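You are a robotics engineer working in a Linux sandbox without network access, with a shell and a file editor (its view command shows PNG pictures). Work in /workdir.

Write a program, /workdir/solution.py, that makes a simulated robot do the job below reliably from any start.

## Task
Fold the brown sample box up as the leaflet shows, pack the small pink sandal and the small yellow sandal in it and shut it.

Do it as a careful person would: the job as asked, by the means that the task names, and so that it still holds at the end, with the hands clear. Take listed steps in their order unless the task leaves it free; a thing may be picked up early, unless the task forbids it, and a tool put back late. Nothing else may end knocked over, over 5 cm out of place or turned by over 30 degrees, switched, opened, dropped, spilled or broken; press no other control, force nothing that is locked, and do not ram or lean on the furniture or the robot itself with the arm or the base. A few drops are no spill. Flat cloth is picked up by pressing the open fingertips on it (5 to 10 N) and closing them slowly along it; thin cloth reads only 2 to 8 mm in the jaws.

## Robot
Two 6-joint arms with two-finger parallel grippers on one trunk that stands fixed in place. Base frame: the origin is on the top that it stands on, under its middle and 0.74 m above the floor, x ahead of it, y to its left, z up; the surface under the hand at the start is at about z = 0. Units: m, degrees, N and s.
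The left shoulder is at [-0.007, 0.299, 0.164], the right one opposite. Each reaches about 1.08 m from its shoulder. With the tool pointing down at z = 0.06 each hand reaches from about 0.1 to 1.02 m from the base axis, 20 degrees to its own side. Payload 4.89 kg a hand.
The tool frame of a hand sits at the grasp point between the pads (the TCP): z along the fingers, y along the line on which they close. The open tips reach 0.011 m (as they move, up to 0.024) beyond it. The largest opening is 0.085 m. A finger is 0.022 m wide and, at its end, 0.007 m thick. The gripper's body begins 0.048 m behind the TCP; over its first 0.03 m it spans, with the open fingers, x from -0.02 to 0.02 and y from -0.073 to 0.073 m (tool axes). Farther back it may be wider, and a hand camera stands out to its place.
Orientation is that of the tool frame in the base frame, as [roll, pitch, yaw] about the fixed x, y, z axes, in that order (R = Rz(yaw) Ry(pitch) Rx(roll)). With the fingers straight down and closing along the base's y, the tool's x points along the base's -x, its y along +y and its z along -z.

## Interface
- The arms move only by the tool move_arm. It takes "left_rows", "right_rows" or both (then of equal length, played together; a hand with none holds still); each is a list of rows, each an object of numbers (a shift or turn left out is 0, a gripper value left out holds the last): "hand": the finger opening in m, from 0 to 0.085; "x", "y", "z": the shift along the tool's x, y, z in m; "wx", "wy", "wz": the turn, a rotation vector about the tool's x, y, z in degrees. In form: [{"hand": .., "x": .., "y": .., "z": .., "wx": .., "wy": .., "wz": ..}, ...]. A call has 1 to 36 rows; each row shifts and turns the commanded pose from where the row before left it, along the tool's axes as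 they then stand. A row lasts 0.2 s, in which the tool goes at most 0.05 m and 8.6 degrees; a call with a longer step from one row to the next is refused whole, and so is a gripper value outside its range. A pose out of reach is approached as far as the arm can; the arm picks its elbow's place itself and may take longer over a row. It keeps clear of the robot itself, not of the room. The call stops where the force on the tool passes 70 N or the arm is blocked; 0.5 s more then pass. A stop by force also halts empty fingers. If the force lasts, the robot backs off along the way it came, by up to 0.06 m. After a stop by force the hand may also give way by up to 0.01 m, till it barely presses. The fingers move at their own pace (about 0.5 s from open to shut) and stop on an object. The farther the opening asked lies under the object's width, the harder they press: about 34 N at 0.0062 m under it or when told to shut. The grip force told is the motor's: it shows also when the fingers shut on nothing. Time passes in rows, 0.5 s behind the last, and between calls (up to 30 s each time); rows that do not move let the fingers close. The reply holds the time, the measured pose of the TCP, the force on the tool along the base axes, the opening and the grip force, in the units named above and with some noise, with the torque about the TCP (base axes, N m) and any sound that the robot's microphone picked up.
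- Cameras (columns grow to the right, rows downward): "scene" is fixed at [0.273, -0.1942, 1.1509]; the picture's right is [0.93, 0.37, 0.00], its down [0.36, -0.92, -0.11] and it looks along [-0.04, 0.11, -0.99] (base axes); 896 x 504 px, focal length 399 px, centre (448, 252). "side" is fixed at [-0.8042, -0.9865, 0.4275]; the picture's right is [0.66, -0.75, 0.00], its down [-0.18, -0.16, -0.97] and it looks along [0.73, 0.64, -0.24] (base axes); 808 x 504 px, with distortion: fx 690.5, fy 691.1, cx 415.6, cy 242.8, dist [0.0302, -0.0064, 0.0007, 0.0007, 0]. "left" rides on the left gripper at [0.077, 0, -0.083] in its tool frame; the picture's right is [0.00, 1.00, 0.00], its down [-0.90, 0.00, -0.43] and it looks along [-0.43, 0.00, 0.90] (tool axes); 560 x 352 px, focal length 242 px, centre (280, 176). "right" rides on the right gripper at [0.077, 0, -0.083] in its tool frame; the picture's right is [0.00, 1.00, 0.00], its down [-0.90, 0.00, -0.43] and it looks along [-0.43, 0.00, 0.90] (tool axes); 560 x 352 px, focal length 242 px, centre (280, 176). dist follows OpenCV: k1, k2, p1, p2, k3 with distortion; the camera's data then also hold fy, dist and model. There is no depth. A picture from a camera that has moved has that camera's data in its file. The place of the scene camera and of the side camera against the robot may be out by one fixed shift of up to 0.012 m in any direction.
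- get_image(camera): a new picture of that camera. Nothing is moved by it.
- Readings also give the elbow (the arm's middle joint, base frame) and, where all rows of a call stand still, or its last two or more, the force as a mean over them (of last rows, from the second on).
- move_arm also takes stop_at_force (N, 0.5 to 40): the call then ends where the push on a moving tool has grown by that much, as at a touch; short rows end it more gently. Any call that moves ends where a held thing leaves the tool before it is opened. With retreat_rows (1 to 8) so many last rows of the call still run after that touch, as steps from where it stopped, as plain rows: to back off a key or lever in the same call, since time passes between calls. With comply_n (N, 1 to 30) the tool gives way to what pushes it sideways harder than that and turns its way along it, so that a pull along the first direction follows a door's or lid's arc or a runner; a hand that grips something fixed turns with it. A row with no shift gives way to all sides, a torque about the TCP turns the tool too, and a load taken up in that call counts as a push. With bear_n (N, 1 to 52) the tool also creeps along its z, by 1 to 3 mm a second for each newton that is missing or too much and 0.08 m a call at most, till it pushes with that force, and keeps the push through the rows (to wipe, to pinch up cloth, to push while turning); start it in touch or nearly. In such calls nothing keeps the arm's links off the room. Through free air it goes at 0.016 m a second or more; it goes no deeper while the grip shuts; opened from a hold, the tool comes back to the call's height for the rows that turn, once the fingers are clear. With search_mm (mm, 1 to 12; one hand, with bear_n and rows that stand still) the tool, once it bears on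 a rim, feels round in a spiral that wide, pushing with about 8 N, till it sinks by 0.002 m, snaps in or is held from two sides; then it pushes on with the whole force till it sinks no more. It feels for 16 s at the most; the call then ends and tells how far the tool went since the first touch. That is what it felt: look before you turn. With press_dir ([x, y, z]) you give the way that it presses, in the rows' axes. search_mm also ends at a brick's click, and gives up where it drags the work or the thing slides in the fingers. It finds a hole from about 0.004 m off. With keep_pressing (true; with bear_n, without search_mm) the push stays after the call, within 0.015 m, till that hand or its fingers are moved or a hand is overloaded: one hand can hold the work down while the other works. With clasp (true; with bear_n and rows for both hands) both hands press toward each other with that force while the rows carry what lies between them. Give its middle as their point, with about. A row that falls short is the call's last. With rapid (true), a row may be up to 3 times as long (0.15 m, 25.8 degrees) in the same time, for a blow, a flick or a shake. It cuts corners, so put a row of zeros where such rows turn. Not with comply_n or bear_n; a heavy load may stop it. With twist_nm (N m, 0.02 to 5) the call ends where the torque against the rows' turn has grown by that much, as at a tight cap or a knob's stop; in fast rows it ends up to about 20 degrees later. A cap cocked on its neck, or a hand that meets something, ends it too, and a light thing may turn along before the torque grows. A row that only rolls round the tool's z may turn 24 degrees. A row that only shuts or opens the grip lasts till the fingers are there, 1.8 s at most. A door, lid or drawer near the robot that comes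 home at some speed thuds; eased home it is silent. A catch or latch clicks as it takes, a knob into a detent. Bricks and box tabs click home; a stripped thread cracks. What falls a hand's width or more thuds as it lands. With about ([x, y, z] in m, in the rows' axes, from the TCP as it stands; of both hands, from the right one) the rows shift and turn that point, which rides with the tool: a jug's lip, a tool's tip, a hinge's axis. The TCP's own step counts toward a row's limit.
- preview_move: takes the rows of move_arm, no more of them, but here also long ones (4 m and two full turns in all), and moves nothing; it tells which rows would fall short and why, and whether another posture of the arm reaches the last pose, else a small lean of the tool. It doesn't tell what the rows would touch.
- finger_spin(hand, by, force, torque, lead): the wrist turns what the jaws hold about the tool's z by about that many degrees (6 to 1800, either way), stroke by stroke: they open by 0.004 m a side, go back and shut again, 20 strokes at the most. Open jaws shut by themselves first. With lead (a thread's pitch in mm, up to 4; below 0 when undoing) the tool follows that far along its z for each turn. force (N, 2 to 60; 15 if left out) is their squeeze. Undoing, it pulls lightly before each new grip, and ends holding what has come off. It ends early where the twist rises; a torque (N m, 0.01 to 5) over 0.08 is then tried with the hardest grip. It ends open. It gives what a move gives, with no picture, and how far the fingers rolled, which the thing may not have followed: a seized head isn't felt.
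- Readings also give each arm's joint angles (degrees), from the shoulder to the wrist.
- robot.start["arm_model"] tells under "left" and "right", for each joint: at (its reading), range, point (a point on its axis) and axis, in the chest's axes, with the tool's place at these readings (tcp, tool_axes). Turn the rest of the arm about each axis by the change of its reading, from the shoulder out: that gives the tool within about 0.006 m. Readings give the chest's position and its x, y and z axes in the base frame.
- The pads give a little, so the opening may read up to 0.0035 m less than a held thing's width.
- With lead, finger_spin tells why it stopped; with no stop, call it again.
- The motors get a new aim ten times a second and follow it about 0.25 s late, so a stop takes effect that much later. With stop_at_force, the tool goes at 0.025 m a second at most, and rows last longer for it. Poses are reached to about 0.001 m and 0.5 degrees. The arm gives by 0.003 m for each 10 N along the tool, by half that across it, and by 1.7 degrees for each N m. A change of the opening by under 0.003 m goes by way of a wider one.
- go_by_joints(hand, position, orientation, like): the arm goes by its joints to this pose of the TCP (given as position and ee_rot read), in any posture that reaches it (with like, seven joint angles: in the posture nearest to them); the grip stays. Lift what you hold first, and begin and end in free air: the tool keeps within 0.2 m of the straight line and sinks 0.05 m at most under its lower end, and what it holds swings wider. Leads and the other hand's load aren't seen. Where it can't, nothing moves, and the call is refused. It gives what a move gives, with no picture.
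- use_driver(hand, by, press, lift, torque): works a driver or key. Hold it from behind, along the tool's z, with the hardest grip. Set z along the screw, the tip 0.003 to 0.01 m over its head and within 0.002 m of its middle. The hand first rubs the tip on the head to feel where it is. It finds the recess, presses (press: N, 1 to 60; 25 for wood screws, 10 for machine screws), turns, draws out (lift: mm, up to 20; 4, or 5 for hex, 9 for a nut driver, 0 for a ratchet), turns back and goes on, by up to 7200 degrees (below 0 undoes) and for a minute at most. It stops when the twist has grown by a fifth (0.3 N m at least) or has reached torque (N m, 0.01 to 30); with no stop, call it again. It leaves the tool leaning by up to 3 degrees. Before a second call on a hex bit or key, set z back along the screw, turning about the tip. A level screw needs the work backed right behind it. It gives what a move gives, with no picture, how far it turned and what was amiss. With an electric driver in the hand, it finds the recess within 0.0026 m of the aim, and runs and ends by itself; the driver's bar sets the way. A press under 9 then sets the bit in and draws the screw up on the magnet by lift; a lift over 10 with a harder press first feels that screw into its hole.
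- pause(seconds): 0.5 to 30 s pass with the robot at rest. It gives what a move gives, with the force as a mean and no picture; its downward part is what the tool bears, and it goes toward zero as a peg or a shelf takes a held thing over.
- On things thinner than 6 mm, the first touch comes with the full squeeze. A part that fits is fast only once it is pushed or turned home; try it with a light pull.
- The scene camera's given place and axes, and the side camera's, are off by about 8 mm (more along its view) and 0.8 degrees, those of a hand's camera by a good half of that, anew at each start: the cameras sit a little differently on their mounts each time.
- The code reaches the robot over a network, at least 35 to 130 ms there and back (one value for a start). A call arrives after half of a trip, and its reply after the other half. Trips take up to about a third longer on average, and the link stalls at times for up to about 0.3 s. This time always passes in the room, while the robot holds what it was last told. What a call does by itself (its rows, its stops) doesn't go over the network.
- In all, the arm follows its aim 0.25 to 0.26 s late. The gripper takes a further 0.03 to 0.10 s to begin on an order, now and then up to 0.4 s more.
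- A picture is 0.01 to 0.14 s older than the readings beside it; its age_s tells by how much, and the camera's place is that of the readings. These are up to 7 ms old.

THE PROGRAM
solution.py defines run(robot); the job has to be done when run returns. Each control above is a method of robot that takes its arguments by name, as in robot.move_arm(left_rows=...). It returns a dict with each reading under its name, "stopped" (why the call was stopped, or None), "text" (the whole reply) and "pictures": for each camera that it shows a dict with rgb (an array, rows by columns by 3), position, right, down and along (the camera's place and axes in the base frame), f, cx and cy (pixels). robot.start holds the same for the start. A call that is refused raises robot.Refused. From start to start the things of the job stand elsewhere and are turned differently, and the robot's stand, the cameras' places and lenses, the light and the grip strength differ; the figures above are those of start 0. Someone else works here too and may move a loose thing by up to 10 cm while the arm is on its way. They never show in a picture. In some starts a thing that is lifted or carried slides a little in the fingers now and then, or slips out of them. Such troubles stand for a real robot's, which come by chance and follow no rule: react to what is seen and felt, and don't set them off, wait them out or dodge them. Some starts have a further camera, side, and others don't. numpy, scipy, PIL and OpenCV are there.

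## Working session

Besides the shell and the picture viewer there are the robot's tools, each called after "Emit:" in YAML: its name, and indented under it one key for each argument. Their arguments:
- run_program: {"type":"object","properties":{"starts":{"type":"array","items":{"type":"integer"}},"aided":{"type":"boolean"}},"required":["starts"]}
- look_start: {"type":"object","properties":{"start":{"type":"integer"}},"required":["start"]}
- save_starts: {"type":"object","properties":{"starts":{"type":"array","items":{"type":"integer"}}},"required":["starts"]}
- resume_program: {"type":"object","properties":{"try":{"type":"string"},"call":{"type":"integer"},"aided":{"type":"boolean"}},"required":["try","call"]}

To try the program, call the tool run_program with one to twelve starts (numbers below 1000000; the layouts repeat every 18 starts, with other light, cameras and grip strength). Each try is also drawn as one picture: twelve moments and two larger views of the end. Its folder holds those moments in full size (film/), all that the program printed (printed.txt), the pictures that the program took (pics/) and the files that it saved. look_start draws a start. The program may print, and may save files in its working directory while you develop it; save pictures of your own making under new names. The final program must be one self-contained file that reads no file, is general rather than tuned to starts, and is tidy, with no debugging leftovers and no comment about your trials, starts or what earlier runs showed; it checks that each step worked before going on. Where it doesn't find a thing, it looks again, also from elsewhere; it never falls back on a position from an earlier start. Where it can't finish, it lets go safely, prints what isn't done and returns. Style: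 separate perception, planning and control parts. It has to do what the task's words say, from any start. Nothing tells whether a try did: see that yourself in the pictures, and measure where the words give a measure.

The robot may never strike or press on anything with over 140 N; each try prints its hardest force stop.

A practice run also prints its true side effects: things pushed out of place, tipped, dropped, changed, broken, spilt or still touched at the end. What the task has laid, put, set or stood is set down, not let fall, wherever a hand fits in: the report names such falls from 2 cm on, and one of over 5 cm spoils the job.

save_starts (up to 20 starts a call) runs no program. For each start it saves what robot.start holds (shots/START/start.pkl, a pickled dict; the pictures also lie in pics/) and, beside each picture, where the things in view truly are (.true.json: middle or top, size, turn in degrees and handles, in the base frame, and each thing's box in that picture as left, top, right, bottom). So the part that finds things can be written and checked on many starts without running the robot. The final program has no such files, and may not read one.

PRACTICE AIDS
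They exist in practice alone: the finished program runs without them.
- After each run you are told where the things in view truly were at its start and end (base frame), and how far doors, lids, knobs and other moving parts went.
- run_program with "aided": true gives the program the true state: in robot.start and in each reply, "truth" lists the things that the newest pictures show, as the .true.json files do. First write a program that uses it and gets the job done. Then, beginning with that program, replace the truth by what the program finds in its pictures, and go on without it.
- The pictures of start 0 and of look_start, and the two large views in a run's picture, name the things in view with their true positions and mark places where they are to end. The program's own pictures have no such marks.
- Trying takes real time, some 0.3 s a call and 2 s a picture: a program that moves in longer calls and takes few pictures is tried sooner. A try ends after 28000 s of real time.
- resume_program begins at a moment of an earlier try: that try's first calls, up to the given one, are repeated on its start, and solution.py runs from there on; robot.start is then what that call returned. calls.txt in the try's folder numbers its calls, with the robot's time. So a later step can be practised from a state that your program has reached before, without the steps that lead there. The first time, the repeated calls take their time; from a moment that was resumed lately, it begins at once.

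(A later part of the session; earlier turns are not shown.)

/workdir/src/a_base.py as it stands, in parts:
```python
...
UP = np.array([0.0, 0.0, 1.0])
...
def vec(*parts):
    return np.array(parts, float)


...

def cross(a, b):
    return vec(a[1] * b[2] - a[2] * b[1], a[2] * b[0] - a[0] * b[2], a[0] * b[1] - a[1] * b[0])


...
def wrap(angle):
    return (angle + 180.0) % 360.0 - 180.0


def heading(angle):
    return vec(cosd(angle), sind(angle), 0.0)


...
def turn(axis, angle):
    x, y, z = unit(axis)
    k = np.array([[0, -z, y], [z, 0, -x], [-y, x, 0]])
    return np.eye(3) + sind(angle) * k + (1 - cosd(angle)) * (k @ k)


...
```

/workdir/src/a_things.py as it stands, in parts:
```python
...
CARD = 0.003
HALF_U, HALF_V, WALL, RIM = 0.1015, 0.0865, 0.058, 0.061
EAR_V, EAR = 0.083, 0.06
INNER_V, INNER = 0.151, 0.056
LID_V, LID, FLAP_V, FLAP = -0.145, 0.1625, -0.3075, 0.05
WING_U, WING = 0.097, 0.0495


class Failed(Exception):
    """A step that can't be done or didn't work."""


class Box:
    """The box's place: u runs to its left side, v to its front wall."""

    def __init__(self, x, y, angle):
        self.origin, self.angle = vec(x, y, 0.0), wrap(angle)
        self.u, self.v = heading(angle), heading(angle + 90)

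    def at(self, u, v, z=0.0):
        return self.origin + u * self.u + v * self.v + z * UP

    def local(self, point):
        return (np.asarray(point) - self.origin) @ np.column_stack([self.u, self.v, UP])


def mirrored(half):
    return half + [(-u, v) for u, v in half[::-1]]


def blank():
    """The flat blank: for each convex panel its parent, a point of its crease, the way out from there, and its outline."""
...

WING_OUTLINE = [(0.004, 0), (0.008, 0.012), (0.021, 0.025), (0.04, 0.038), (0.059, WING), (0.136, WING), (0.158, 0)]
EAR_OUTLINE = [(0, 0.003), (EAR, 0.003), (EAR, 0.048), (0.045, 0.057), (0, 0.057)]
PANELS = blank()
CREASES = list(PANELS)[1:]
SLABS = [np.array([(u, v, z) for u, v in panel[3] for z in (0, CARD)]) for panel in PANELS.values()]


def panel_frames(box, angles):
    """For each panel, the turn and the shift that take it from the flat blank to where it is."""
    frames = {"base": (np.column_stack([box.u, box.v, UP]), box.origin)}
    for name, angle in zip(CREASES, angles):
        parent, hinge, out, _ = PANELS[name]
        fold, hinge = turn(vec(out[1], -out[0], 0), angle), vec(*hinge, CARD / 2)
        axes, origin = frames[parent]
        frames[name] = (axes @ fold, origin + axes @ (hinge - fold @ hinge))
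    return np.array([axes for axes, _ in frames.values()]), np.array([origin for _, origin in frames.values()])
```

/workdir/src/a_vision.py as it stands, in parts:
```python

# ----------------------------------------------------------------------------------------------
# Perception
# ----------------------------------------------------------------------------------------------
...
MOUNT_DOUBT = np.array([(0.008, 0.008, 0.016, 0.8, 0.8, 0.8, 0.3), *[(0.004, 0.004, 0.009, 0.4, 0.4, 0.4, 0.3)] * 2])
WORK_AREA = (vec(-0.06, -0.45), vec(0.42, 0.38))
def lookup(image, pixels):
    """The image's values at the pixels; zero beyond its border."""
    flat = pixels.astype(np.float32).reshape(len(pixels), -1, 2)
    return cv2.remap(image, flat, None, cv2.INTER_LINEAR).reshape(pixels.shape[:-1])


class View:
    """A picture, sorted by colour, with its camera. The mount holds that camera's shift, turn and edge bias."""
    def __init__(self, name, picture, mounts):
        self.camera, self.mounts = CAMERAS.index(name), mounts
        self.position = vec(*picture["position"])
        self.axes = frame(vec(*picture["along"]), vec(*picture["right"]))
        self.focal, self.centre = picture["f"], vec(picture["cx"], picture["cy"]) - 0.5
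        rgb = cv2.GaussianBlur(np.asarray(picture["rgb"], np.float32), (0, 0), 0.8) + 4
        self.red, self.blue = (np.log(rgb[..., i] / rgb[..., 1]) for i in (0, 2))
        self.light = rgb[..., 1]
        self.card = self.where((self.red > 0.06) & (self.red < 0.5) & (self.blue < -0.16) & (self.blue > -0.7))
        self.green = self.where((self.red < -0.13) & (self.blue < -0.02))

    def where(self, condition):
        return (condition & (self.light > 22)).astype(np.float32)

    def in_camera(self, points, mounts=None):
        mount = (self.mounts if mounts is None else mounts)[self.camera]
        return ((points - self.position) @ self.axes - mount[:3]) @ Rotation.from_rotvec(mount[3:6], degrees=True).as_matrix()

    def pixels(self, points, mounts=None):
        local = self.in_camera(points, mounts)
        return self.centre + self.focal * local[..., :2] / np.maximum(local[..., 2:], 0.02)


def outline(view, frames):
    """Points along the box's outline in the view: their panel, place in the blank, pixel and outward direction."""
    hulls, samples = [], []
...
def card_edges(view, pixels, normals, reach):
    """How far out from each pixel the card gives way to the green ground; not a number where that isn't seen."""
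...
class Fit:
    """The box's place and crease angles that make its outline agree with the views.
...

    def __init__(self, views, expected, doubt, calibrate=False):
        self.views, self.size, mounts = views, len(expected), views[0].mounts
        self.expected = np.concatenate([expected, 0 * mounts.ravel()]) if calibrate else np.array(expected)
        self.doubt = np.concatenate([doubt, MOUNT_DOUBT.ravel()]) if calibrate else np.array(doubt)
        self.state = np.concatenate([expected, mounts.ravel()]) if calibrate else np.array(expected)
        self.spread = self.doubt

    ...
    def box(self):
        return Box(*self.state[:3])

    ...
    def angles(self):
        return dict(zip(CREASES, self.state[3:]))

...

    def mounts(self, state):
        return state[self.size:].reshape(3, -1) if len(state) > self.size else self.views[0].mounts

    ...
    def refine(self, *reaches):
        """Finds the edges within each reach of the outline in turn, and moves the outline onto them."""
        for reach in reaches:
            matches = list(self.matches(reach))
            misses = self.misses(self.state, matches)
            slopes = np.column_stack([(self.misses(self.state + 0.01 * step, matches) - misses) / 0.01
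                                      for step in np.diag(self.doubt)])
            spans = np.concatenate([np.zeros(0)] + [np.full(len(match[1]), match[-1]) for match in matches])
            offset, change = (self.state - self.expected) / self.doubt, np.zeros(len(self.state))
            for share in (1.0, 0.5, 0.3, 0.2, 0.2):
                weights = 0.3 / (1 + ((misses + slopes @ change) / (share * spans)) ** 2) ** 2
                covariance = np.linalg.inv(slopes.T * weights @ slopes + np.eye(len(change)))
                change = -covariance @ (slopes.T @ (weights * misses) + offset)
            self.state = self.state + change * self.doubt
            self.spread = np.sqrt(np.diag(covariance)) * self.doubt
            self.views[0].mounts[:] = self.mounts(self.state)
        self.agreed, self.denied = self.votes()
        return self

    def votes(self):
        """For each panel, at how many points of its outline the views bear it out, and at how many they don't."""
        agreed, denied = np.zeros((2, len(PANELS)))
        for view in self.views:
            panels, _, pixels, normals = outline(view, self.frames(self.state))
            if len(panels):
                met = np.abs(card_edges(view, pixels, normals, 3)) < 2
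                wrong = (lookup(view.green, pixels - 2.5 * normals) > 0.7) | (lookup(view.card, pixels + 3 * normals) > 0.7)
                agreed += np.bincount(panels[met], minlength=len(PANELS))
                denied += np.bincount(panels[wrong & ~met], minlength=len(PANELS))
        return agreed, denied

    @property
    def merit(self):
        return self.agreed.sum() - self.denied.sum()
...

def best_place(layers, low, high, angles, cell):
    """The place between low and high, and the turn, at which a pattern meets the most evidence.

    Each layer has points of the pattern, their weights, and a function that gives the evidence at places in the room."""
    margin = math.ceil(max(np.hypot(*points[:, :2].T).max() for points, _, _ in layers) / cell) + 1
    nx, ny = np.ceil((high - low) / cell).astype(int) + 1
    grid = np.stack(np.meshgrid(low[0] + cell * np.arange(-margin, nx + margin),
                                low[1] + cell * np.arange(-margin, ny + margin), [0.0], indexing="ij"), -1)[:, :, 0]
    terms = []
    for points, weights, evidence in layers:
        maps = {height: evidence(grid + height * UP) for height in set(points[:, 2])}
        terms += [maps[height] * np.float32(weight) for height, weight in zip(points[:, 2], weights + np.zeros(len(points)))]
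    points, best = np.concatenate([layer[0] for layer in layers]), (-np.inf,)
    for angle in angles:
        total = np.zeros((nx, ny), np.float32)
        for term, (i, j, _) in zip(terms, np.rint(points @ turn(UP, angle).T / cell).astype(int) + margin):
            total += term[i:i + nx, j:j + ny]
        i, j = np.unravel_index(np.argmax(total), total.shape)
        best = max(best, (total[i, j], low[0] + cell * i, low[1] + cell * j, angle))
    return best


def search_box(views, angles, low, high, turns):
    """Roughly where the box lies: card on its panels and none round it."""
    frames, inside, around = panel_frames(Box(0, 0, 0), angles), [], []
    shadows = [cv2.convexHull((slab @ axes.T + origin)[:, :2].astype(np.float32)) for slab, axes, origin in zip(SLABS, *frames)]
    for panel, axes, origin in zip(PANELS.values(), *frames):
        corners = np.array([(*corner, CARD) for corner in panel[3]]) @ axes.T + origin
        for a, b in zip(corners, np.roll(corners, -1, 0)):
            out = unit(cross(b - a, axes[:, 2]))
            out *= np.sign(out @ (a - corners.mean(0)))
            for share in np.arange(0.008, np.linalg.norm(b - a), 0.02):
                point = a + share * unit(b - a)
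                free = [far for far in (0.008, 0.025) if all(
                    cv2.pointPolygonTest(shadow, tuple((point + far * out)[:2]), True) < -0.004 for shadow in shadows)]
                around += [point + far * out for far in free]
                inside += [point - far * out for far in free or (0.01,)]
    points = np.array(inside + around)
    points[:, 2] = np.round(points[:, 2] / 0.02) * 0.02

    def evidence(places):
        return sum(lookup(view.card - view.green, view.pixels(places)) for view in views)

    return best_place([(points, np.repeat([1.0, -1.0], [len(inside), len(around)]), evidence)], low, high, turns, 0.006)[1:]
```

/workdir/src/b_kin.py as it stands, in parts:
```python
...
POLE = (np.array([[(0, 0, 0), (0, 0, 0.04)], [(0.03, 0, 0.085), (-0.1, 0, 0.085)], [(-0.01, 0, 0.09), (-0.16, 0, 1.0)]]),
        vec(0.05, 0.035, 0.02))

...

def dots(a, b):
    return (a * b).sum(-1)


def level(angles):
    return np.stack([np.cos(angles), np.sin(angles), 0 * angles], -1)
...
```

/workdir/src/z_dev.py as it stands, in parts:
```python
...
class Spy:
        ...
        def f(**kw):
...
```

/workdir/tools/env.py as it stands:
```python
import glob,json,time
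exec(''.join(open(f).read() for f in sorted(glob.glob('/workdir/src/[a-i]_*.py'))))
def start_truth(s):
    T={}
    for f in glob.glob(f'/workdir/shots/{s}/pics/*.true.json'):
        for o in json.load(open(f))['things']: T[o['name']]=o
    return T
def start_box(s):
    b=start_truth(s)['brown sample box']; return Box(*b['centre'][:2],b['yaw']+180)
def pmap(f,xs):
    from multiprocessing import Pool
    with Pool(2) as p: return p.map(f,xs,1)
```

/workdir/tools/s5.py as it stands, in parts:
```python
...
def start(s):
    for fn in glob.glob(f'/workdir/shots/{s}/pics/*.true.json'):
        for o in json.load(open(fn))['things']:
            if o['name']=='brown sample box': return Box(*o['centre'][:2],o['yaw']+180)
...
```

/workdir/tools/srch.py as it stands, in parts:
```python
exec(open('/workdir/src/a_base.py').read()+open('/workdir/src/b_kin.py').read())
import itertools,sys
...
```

```bash
cd /workdir; python3 - <<'P'
import re
def sub(f,a,b,n=1):
    s=open(f).read(); assert a in s,(f,a); open(f,'w').write(s.replace(a,b) if n==0 else s.replace(a,b,n))
# base
sub('src/a_base.py','''def cross(a, b):''','''def dots(a, b):
    return (a * b).sum(-1)


def cross(a, b):''')
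sub('src/b_kin.py','''def dots(a, b):
    return (a * b).sum(-1)


''','')
sub('src/b_kin.py','vec(0.05, 0.035, 0.02))','vec(0.05, 0.035, 0.035))')
sub('src/b_kin.py','# ------','\n# ------')
open('src/a_base.py','a').write('''def grid_over(low, counts, cell):
    """Places on the table, from the low corner on."""
    return np.stack(np.meshgrid(*(first + cell * np.arange(count) for first, count in zip(low, counts)), [0.0],
                                indexing="ij"), -1)[:, :, 0]

''')
s=open('src/a_things.py').read()
i=s.index('class Box:'); j=s.index('def mirrored')
s=s[:i]+'''class Place:
    """A place and turn on the table. Of the box, u runs to its left side and v to its front wall; of a sandal, u to its toe."""

    def __init__(self, x, y, angle):
        self.origin, self.angle = vec(x, y, 0.0), wrap(angle)
        self.u, self.v = heading(angle), heading(angle + 90)
        self.axes = np.column_stack([self.u, self.v, UP])

    def at(self, u, v, z=0.0):
        return self.origin + u * self.u + v * self.v + z * UP

    def local(self, points):
        return (points - self.origin) @ self.axes

    def near(self, other, distance, angle):
        return np.linalg.norm(other.origin - self.origin) < distance and abs(wrap(other.angle - self.angle)) < angle


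'''+s[j:]
s=s.replace('''WING_OUTLINE = [(0.004, 0), (0.008, 0.012), (0.021, 0.025), (0.04, 0.038), (0.059, WING), (0.136, WING), (0.158, 0)]
EAR_OUTLINE = [(0, 0.003), (EAR, 0.003), (EAR, 0.048), (0.045, 0.057), (0, 0.057)]
''','')
s=s.replace('''WING_U, WING = 0.097, 0.0495
''','''WING_U, WING = 0.097, 0.0495
WING_OUTLINE = [(0.005, 0), (0.009, 0.012), (0.021, 0.025), (0.04, 0.038), (0.059, WING), (0.137, WING), (0.159, 0)]
EAR_OUTLINE = [(0, 0.003), (EAR, 0.003), (EAR, 0.047), (0.042, 0.057), (0, 0.057)]

COLOURS = ("pink", "yellow")
SOLE, SOLE_TOP = np.array([(-67, 0), (-62, 12), (-51, 18), (-20, 20), (6, 24), (28, 26), (44, 23), (58, 12), (68, -4), (68, -17),
                           (60, -22), (36, -26), (20, -26), (4, -20), (-13, -13), (-34, -19), (-50, -19), (-62, -12)]) / 1000, 0.011
''')
i=s.index('def panel_frames')
s=s[:i]+'''FLAT = dict.fromkeys(CREASES, 0.0)


def panel_frames(box, angles):
    """For each panel, the turn and the shift that take it from the flat blank to where it is."""
    frames = {"base": (box.axes, box.origin)}
    for name in CREASES:
        parent, hinge, out, _ = PANELS[name]
        fold, hinge = turn(vec(out[1], -out[0], 0), angles[name]), vec(*hinge, CARD / 2)
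        axes, origin = frames[parent]
        frames[name] = (axes @ fold, origin + axes @ (hinge - fold @ hinge))
    return np.array([axes for axes, _ in frames.values()]), np.array([origin for _, origin in frames.values()])


def off_blank(box, points):
    """How far the points lie outside the flat blank."""
    u, v, _ = np.moveaxis(box.local(points), -1, 0)
    return np.min([np.max([abs(u) - half, v - front, back - v], 0) for half, back, front in (
        (HALF_U + WALL, FLAP_V, EAR_V + EAR), (HALF_U, FLAP_V - FLAP, INNER_V + INNER))], 0)

'''
s=s.replace('panel in PANELS.values()]\n\n\nFLAT','panel in PANELS.values()]\nFLAT')
open('src/a_things.py','w').write(s)

s=open('src/a_vision.py').read()
s=s.replace('''        self.green = self.where((self.red < -0.13) & (self.blue < -0.02))
''','''        self.green = self.where((self.red < -0.13) & (self.blue < -0.02))
        self.straps = {"pink": self.where((self.red > 0.17) & (self.blue > -0.04)),
                       "yellow": self.where((self.red > -0.05) & (self.red < 0.4) & (self.blue < -0.6))}
        self.warm = self.where(self.red > 0)
''')
s=s.replace('''    def pixels(self, points, mounts=None):
        local = self.in_camera(points, mounts)
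        return self.centre + self.focal * local[..., :2] / np.maximum(local[..., 2:], 0.02)
''','''    def pixels(self, points, mounts=None):
        local = self.in_camera(points, mounts)
        return self.centre + self.focal * local[..., :2] / np.maximum(local[..., 2:], 0.02)

    def sample(self, image, points):
        return lookup(image, self.pixels(points))
''')
i=s.index('    def __init__(self, views, expected, doubt, calibrate'); j=s.index('    def mounts(self, state)')
s=s[:i]+'''    def __init__(self, views, box, angles, loose=(), calibrate=False):
        self.views, self.size = views, 3 + len(CREASES)
        self.state = self.expected = vec(*box.origin[:2], box.angle, *[angles[crease] for crease in CREASES])
        self.doubt = vec(0.01, 0.01, 3, *[15 if crease in loose else 4 if abs(angles[crease]) > 8 else 0.7 for crease in CREASES])
        if calibrate:
            self.state, self.doubt = np.append(self.state, views[0].mounts), np.append(self.doubt, MOUNT_DOUBT)
            self.expected = np.append(self.expected, 0 * MOUNT_DOUBT)
        self.refine(*(0.02, 0.012) * calibrate, 0.012, 0.007, 0.004, 0.003)
        self.box, self.angles = self.unpacked(self.state)
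        self.agreed, self.denied = self.votes()
        self.merit = self.agreed - self.denied
        self.plausible = self.agreed > max(40, 5 * self.denied)
        self.sound = self.plausible and (self.spread[:3] < (0.0012, 0.0012, 0.6)).all()

    @staticmethod
    def unpacked(state):
        return Place(*state[:3]), dict(zip(CREASES, state[3:]))

    def frames(self, state):
        return panel_frames(*self.unpacked(state))

'''+s[j:]
i=s.index('        self.agreed, self.denied = self.votes()\n        return self'); j=s.index('def best_place')
s=s[:i]+'''
    def votes(self):
        """At how many points of the outline the views bear it out, and at how many they don't."""
        agreed = denied = 0
        for view in self.views:
            _, _, pixels, normals = outline(view, self.frames(self.state))
            if len(pixels):
                met = np.abs(card_edges(view, pixels, normals, 3)) < 2
                wrong = (lookup(view.green, pixels - 2.5 * normals) > 0.7) | (lookup(view.card, pixels + 3 * normals) > 0.7)
                agreed, denied = agreed + met.sum(), denied + (wrong & ~met).sum()
        return agreed, denied


'''+s[j:]
s=s.replace('''    grid = np.stack(np.meshgrid(low[0] + cell * np.arange(-margin, nx + margin),
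                                low[1] + cell * np.arange(-margin, ny + margin), [0.0], indexing="ij"), -1)[:, :, 0]
    terms = []
''','''    grid, terms = grid_over(low - margin * cell, (nx + 2 * margin, ny + 2 * margin), cell), []
''')
s=s.replace('''angle))
    return best
''','''angle))
    return Place(*best[1:])
''')
s=s.replace('panel_frames(Box(0, 0, 0), angles)','panel_frames(Place(0, 0, 0), angles)')
s=s.replace('sum(lookup(view.card - view.green, view.pixels(places)) for view in views)','sum(view.sample(view.card - view.green, places) for view in views)')
s=s.replace('turns, 0.006)[1:]\n','turns, 0.006)\n')
s+='''

def track_box(views, box, angles, guesses):
    """The best fit near the box's last place, or farther off; each guess tells angles that the creases may have now."""
    loose = {crease for guess in guesses for crease in guess}
    guesses = [{**angles, **guess} for guess in guesses]
    fits = [Fit(views, box, guess, loose) for guess in guesses]
    if not any(fit.plausible for fit in fits):
        place = search_box(views, guesses[0], box.origin[:2] - 0.14, box.origin[:2] + 0.14, box.angle + np.arange(-60, 61, 4))
        fits += [Fit(views, place, guess, loose) for guess in guesses]
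    return max(fits, key=lambda fit: fit.merit)


ON_STRAPS = np.array([(u, v, z) for u in (0.01, 0.016, 0.022, 0.037, 0.042, 0.047)
                      for v, z in ((0, 0.028), (0.009, 0.028), (-0.009, 0.028), (0.018, 0.022), (-0.018, 0.022))])
OFF_STRAPS = np.array([(u, v, 0.028) for u in (-0.006, 0.001, 0.03, 0.055, 0.062) for v in (0, 0.009, -0.009)]
                      + [(u, v, 0.022) for u in (0.01, 0.022, 0.037, 0.047) for v in (0.029, -0.029)])


def search_sandal(views, colour, low, high):
    """The sandal's place, by its straps and its sole's outline; None if no view shows it."""
    along = np.roll(SOLE, -1, 0) - np.roll(SOLE, 1, 0)
    outward = along[:, ::-1] * vec(-1, 1) / np.hypot(*along.T)[:, None]

    def straps(places):
        return sum(view.sample(view.straps[colour], places) for view in views)

    def sole(places):
        return sum(view.sample(view.warm, places) for view in views)

    sandal = Place(0, 0, 0)
    for cell, turns in ((0.004, np.arange(0, 360, 10)), (0.001, np.arange(-12, 13, 1.5))):
        rim = np.array([(*point, SOLE_TOP) for side in (-1, 1) for point in SOLE + side * (cell + 0.001) * outward])
        sandal = best_place([(ON_STRAPS, 1.0, straps), (OFF_STRAPS, -0.7, straps), (rim, np.repeat([0.6, -0.6], len(SOLE)), sole)],
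                            low, high, sandal.angle + turns, cell)
        low, high = sandal.origin[:2] - 0.008, sandal.origin[:2] + 0.008
    for view in views:
        on, off = (view.sample(view.straps[colour], points @ sandal.axes.T + sandal.origin).mean() for points in (ON_STRAPS, OFF_STRAPS))
        if on - off > 0.4:
            return sandal
    return None


def find_heaps(views, box, sandals):
    """Domes (pairs of ends, radii) over whatever else covers the table ahead of the robot."""
    cell = 0.01
    grid = grid_over((0.17, -0.72), (48, 114), cell)
    on_blank = off_blank(box, grid) < cell
    free = np.any([view.sample(view.green, grid) + on_blank * view.sample(view.card, grid) > 0.5 for view in views], 0)
    for sandal in sandals:
        free |= (np.abs(sandal.local(grid)) < (0.08, 0.04, 1)).all(-1)
    patches, _ = ndimage.label(free)
    depth = cell * (ndimage.distance_transform_edt(patches != np.argmax(np.bincount(patches[free]))) - 0.5)
    left, middles, radii = depth.copy(), [], []
    while left.max() > 0.012 and len(radii) < 30:
        spot = np.unravel_index(np.argmax(left), left.shape)
        middles.append(grid[spot])
        radii.append(depth[spot])
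        left[np.linalg.norm(grid - grid[spot], axis=-1) + depth < depth[spot] + 0.025] = 0
    middles, radii = np.reshape(middles, (-1, 1, 3)), vec(*radii)
    return np.repeat(middles, 2, 1), radii

'''
open('src/a_vision.py','w').write(s)
P
cat > tools/visenv.py <<'P'
import os; os.environ['OPENBLAS_NUM_THREADS']='1'
exec(open('/workdir/tools/env.py').read())
import pickle,sys
np.set_printoptions(suppress=True,linewidth=200,precision=2)
def load(f):
    p=json.load(open(f[:-4]+'.json')); p['rgb']=cv2.imread(f)[...,::-1]; return p
def views_of(fs,M):
    pics=[load(f) for f in fs]; return [View(f.split('_')[-1][:-4],p,M) for f,p in zip(fs,pics)],pics
def draw(fit,pics,out,cols=3,sc=1.0):
    ims=[]
    for v,p in zip(fit.views,pics):
        im=cv2.resize(np.ascontiguousarray(p['rgb'][...,::-1]),None,fx=2,fy=2,interpolation=cv2.INTER_CUBIC)
        pa,sp,px,n=outline(v,fit.frames(fit.state))
        if len(px):
            o=card_edges(v,px,n,3)
            for q,e in zip(px,o): cv2.circle(im,tuple(np.rint(q*2+0.5).astype(int)),2,(255,0,0) if np.isnan(e) else (255,255,255) if abs(e)<0.7 else (0,0,255),-1)
            if v.camera==0:
                c=np.clip(px.mean(0)*2-(560,352),0,(1792-1120,1008-704)).astype(int); im=im[c[1]:c[1]+704,c[0]:c[0]+1120]
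        ims.append(cv2.resize(im[:704,:1120],None,fx=sc/2,fy=sc/2,interpolation=cv2.INTER_AREA))
    while len(ims)%cols: ims.append(0*ims[0])
    cv2.imwrite(out,np.vstack([np.hstack(ims[i:i+cols]) for i in range(0,len(ims),cols)]))
def start_sandal(s,c):
    t=start_truth(s).get('small %s sandal'%c); return t and Place(*t['centre'][:2],t['yaw'])
def err(a,b): return None if a is None or b is None else (np.append((a.origin-b.origin)[:2]*1000,wrap(a.angle-b.angle))).round(1)
P
sed -i 's/return Box(/return Place(/; s#\[a-i\]_#[a-${SRC}]_#' tools/env.py; sed -i "s#'/workdir/src/\[a-\${SRC}\]_\*.py'#'/workdir/src/[a-%s]_*.py'%__import__('os').environ.get('SRC','j')#" tools/env.py; head -3 tools/env.py
cat > tools/v4.py <<'P'
exec(open('/workdir/tools/visenv.py').read())
def job(s):
    fs=sorted(glob.glob(f'runs/063_start{s}/pics/*.png')); fs=[f for f in fs if 'side' not in f]
    sc=[f for f in fs if 'scene' in f]; hs=[f for f in fs if 'scene' not in f and '000_' not in f]
    M=np.zeros((3,7)); vs,pics=views_of(sc+hs[:8],M)
    x=search_box(vs[:8],FLAT,*WORK_AREA,range(0,360,4)); f=Fit(vs[:8],x,FLAT,calibrate=True); out=[s,err(f.box,start_box(s)),f.agreed,f.denied,M[0]*(1000,1000,1000,1,1,1,1)]; S=[]
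    for c in COLOURS:
        t=time.time(); out+=['\n',c,[err(search_sandal(v,c,*WORK_AREA),start_sandal(s,c)) for v in (vs[:1],vs[1:2],vs[2:8],vs[8:9],vs[9:10],vs)],time.time()-t]; S.append(search_sandal(vs,c,*WORK_AREA))
    H=find_heaps(vs,f.box,S); pickle.dump(H,open(f'v/H{s}.pkl','wb')); out+=[len(H[1])]
    G=grid_over((-0.1,-0.8),(400,650),0.002); im=cv2.remap(np.ascontiguousarray(pics[1]['rgb'][...,::-1]),vs[1].pixels(G).astype(np.float32),None,cv2.INTER_LINEAR)
    for e,r in zip(*H): cv2.circle(im,(int((e[0,1]+0.8)*500),int((e[0,0]+0.1)*500)),int(r*500),(0,0,255),1)
    return out,im[::-1,::-1]
R=pmap(job,(0,6,13,3))
for r in R: print(*r[0])
cv2.imwrite('v/a.png',np.vstack([np.hstack([R[i][1],R[i+1][1]]) for i in (0,2)]))
def job(s):
    p=pickle.load(open(f'shots/{s}/start.pkl','rb'))['pictures']['scene']; M=np.zeros((3,7)); v=View('scene',p,M)
    return s,[(err(search_sandal([v],c,*WORK_AREA),start_sandal(s,c)),start_sandal(s,c) is not None) for c in COLOURS]
for r in pmap(job,range(18)): print(*r)
P
SRC=a python3 tools/v4.py
```

```text
import glob,json,time
exec(''.join(open(f).read() for f in sorted(glob.glob('/workdir/src/[a-%s]_*.py'%__import__('os').environ.get('SRC','j')))))
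def start_truth(s):
0 [ 0.4 -0.6 -0.1] 966 58 [-3.49  1.2  -5.49 -0.31 -0.55  0.54  0.07] 
 pink [array([ 2., -7., -2.]), array([ 2., -8., -2.]), None, array([ 4. , -9. , -0.5]), array([-1. , -2. ,  0.5]), array([ 1. , -6. , -3.5])] 0.8176369667053223 
 yellow [array([ 1. , -3. ,  0.5]), array([ 0. , -3. ,  0.5]), array([ 0., -6.,  2.]), array([ 1., -1.,  2.]), None, array([ 0., -3.,  2.])] 0.648557186126709 27
6 [-0.1 -0.   0.1] 849 2 [ 1.54 -6.1  -5.49  0.75  0.71 -0.53 -0.15] 
 pink [array([0., 0., 0.]), array([-2.,  1.,  0.]), array([ 3. , -4. , -5.5]), None, array([ 0., -1.,  0.]), array([ 0. , -1. , -1.5])] 0.7731821537017822 
 yellow [array([-2. ,  0. , -0.5]), array([-2. ,  0. , -0.5]), array([-2. , -6. , -1.5]), array([ 0. , -1. , -0.5]), None, array([ 0. , -1. , -1.5])] 0.6829679012298584 30
13 [-0.2  1.1 -0.3] 884 10 [ 3.99  0.54 -2.55 -0.25  0.1  -0.29 -0.08] 
 pink [array([ 1., -1.,  0.]), array([ 6. ,  1. , -5.5]), array([ 4., -7.,  0.]), array([ 2. , -2. ,  1.5]), array([ 1., -0.,  0.]), array([ 2., -1.,  0.])] 0.542945384979248 
 yellow [array([ 0., -0.,  0.]), array([-1., -0.,  0.]), array([ 1. , -7. , -1.5]), array([ 0., -0.,  0.]), array([-1.,  3.,  0.]), array([ 0. , -0. ,  0.5])] 0.5381829738616943 30
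3 [ 1.6 -0.5  0.3] 1057 20 [-2.2   3.61  2.8  -0.56  0.15  0.2  -0.04] 
 pink [array([ 2. , -2. , -0.5]), array([ 2. , -2. , -0.5]), array([ -1. , -18. ,   2.5]), array([ 2. , -2. , -0.5]), array([1., 2., 1.]), array([ 2. , -1. , -0.5])] 0.6130921840667725 
 yellow [array([ 3., -1.,  0.]), array([ 3., -1.,  0.]), array([ 1. , -4. , -2.5]), array([1., 1., 0.]), array([0., 4., 0.]), array([ 2., -1.,  0.])] 0.5771598815917969 30
0 [(array([10. ,  2. , -0.5]), True), (array([10. ,  8. ,  0.5]), True)]
1 [(array([-4., 12.,  0.]), True), (array([-2. , 13. ,  0.5]), True)]
2 [(array([ 0. , -3. , -0.5]), True), (array([ 2. , -7. ,  1.5]), True)]
3 [(array([-15. ,  -0. ,  -0.5]), True), (array([-14.,  -1.,   0.]), True)]
4 [(array([ 5. , 10. ,  0.5]), True), (array([ 6. , 12. ,  2.5]), True)]
5 [(array([-9., -1.,  1.]), True), (array([-8.,  0.,  4.]), True)]
6 [(array([-12. ,  20. ,  -1.5]), True), (array([-17. ,  19. ,  -0.5]), True)]
7 [(array([ -2. , -17. ,   0.5]), True), (array([  1., -15.,   1.]), True)]
8 [(array([15. ,  4. ,  0.5]), True), (array([13. ,  3. , -1.5]), True)]
9 [(array([12. , -9. ,  0.5]), True), (array([11., -9., -1.]), True)]
10 [(array([-1. , -4. ,  0.5]), True), (array([-3. , -4. , -1.5]), True)]
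11 [(array([ 5., -4.,  1.]), True), (array([6., 0., 1.]), True)]
12 [(array([-6.,  6.,  1.]), True), (array([-4. ,  5. , -0.5]), True)]
13 [(array([11., -2.,  0.]), True), (array([ 9., -1.,  0.]), True)]
14 [(None, True), (array([-27. ,  -2. ,  -0.5]), True)]
15 [(array([-14.,   7.,   1.]), True), (array([-15.,   4.,   0.]), True)]
16 [(array([18.,  0., -4.]), True), (array([21. , -1. , -0.5]), True)]
17 [(array([-19. ,  -9. ,   2.5]), True), (array([-16. , -12. ,   2.5]), True)]
```

View /workdir/v/a.png

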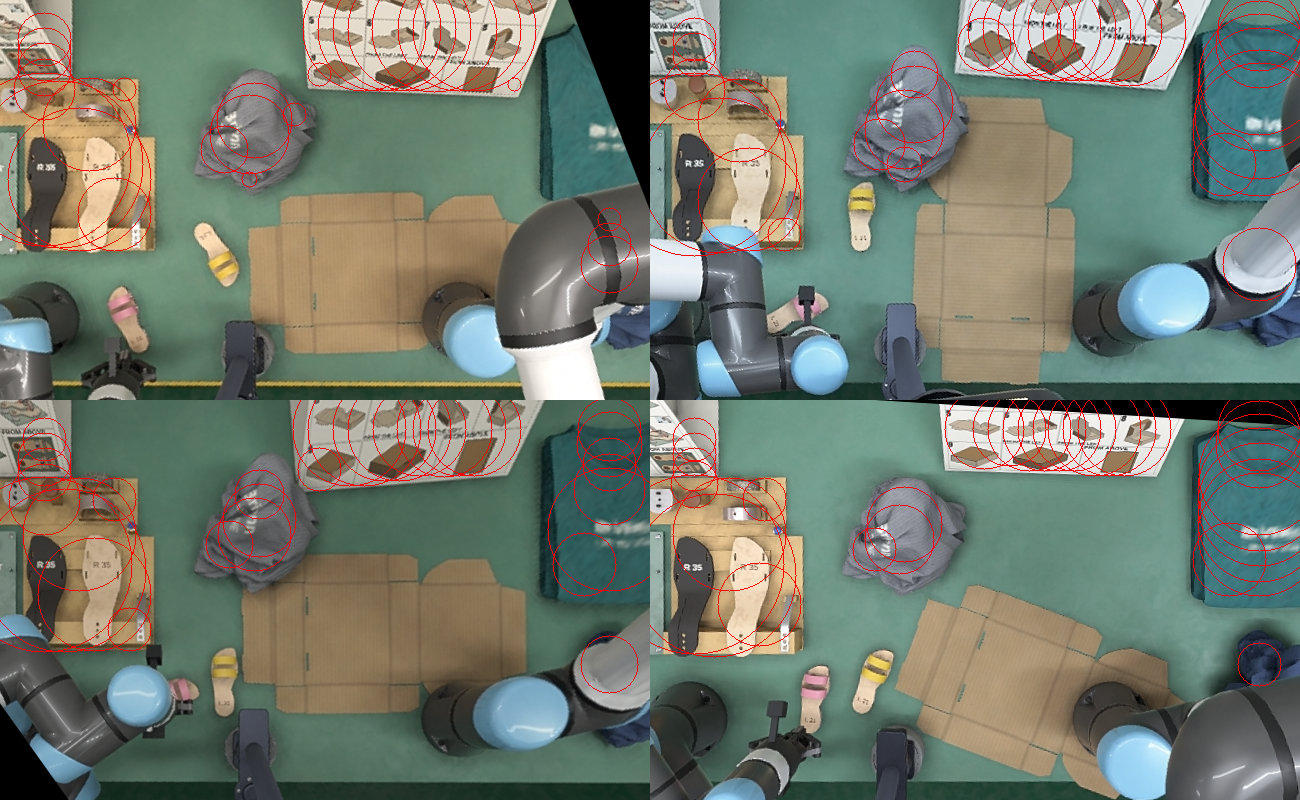

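```bash
cd /workdir; python3 - <<'P'
s=open('src/a_vision.py').read()
i=s.index('def find_heaps'); j=s.index('    patches, _ = ndimage')
s=s[:i]+'''def find_heaps(views, box, sandals):
    """Domes, as capsules, over whatever else stands on the table ahead of the robot."""
    cell = 0.01
    grid = grid_over((0.17, -0.72), (46, 110), cell)

    def open_to(view, height):
        ground = view.position + (grid + height * UP - view.position) * view.position[2] / (view.position[2] - height)
        known = [(off_blank(box, ground) < cell) & (view.sample(view.card, ground) > 0.5)]
        known += [(np.abs(sandal.local(ground)) < (0.08, 0.04, 1)).all(-1) for sandal in sandals]
        return np.any(known, 0) | (view.sample(view.green * (view.red > -0.6), ground) > 0.5)

    free = np.all([np.any([open_to(view, height) for view in views], 0) for height in (0.0, 0.04)], 0)
'''+s[j:]
open('src/a_vision.py','w').write(s)
P
SRC=a python3 tools/v4.py | head -12 | cut -c1-100
```

```text
0 [ 0.4 -0.6 -0.1] 966 58 [-3.49  1.2  -5.49 -0.31 -0.55  0.54  0.07] 
 pink [array([ 2., -7., -2.]), array([ 2., -8., -2.]), None, array([ 4. , -9. , -0.5]), array([-1. ,
 yellow [array([ 1. , -3. ,  0.5]), array([ 0. , -3. ,  0.5]), array([ 0., -6.,  2.]), array([ 1., -
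6 [-0.1 -0.   0.1] 849 2 [ 1.54 -6.1  -5.49  0.75  0.71 -0.53 -0.15] 
 pink [array([0., 0., 0.]), array([-2.,  1.,  0.]), array([ 3. , -4. , -5.5]), None, array([ 0., -1.
 yellow [array([-2. ,  0. , -0.5]), array([-2. ,  0. , -0.5]), array([-2. , -6. , -1.5]), array([ 0.
13 [-0.2  1.1 -0.3] 884 10 [ 3.99  0.54 -2.55 -0.25  0.1  -0.29 -0.08] 
 pink [array([ 1., -1.,  0.]), array([ 6. ,  1. , -5.5]), array([ 4., -7.,  0.]), array([ 2. , -2. ,
 yellow [array([ 0., -0.,  0.]), array([-1., -0.,  0.]), array([ 1. , -7. , -1.5]), array([ 0., -0.,
3 [ 1.6 -0.5  0.3] 1057 20 [-2.2   3.61  2.8  -0.56  0.15  0.2  -0.04] 
 pink [array([ 2. , -2. , -0.5]), array([ 2. , -2. , -0.5]), array([ -1. , -18. ,   2.5]), array([ 2
 yellow [array([ 3., -1.,  0.]), array([ 3., -1.,  0.]), array([ 1. , -4. , -2.5]), array([1., 1., 0Exception ignored on flushing sys.stdout:
BrokenPipeError: [Errno 32] Broken pipe
```

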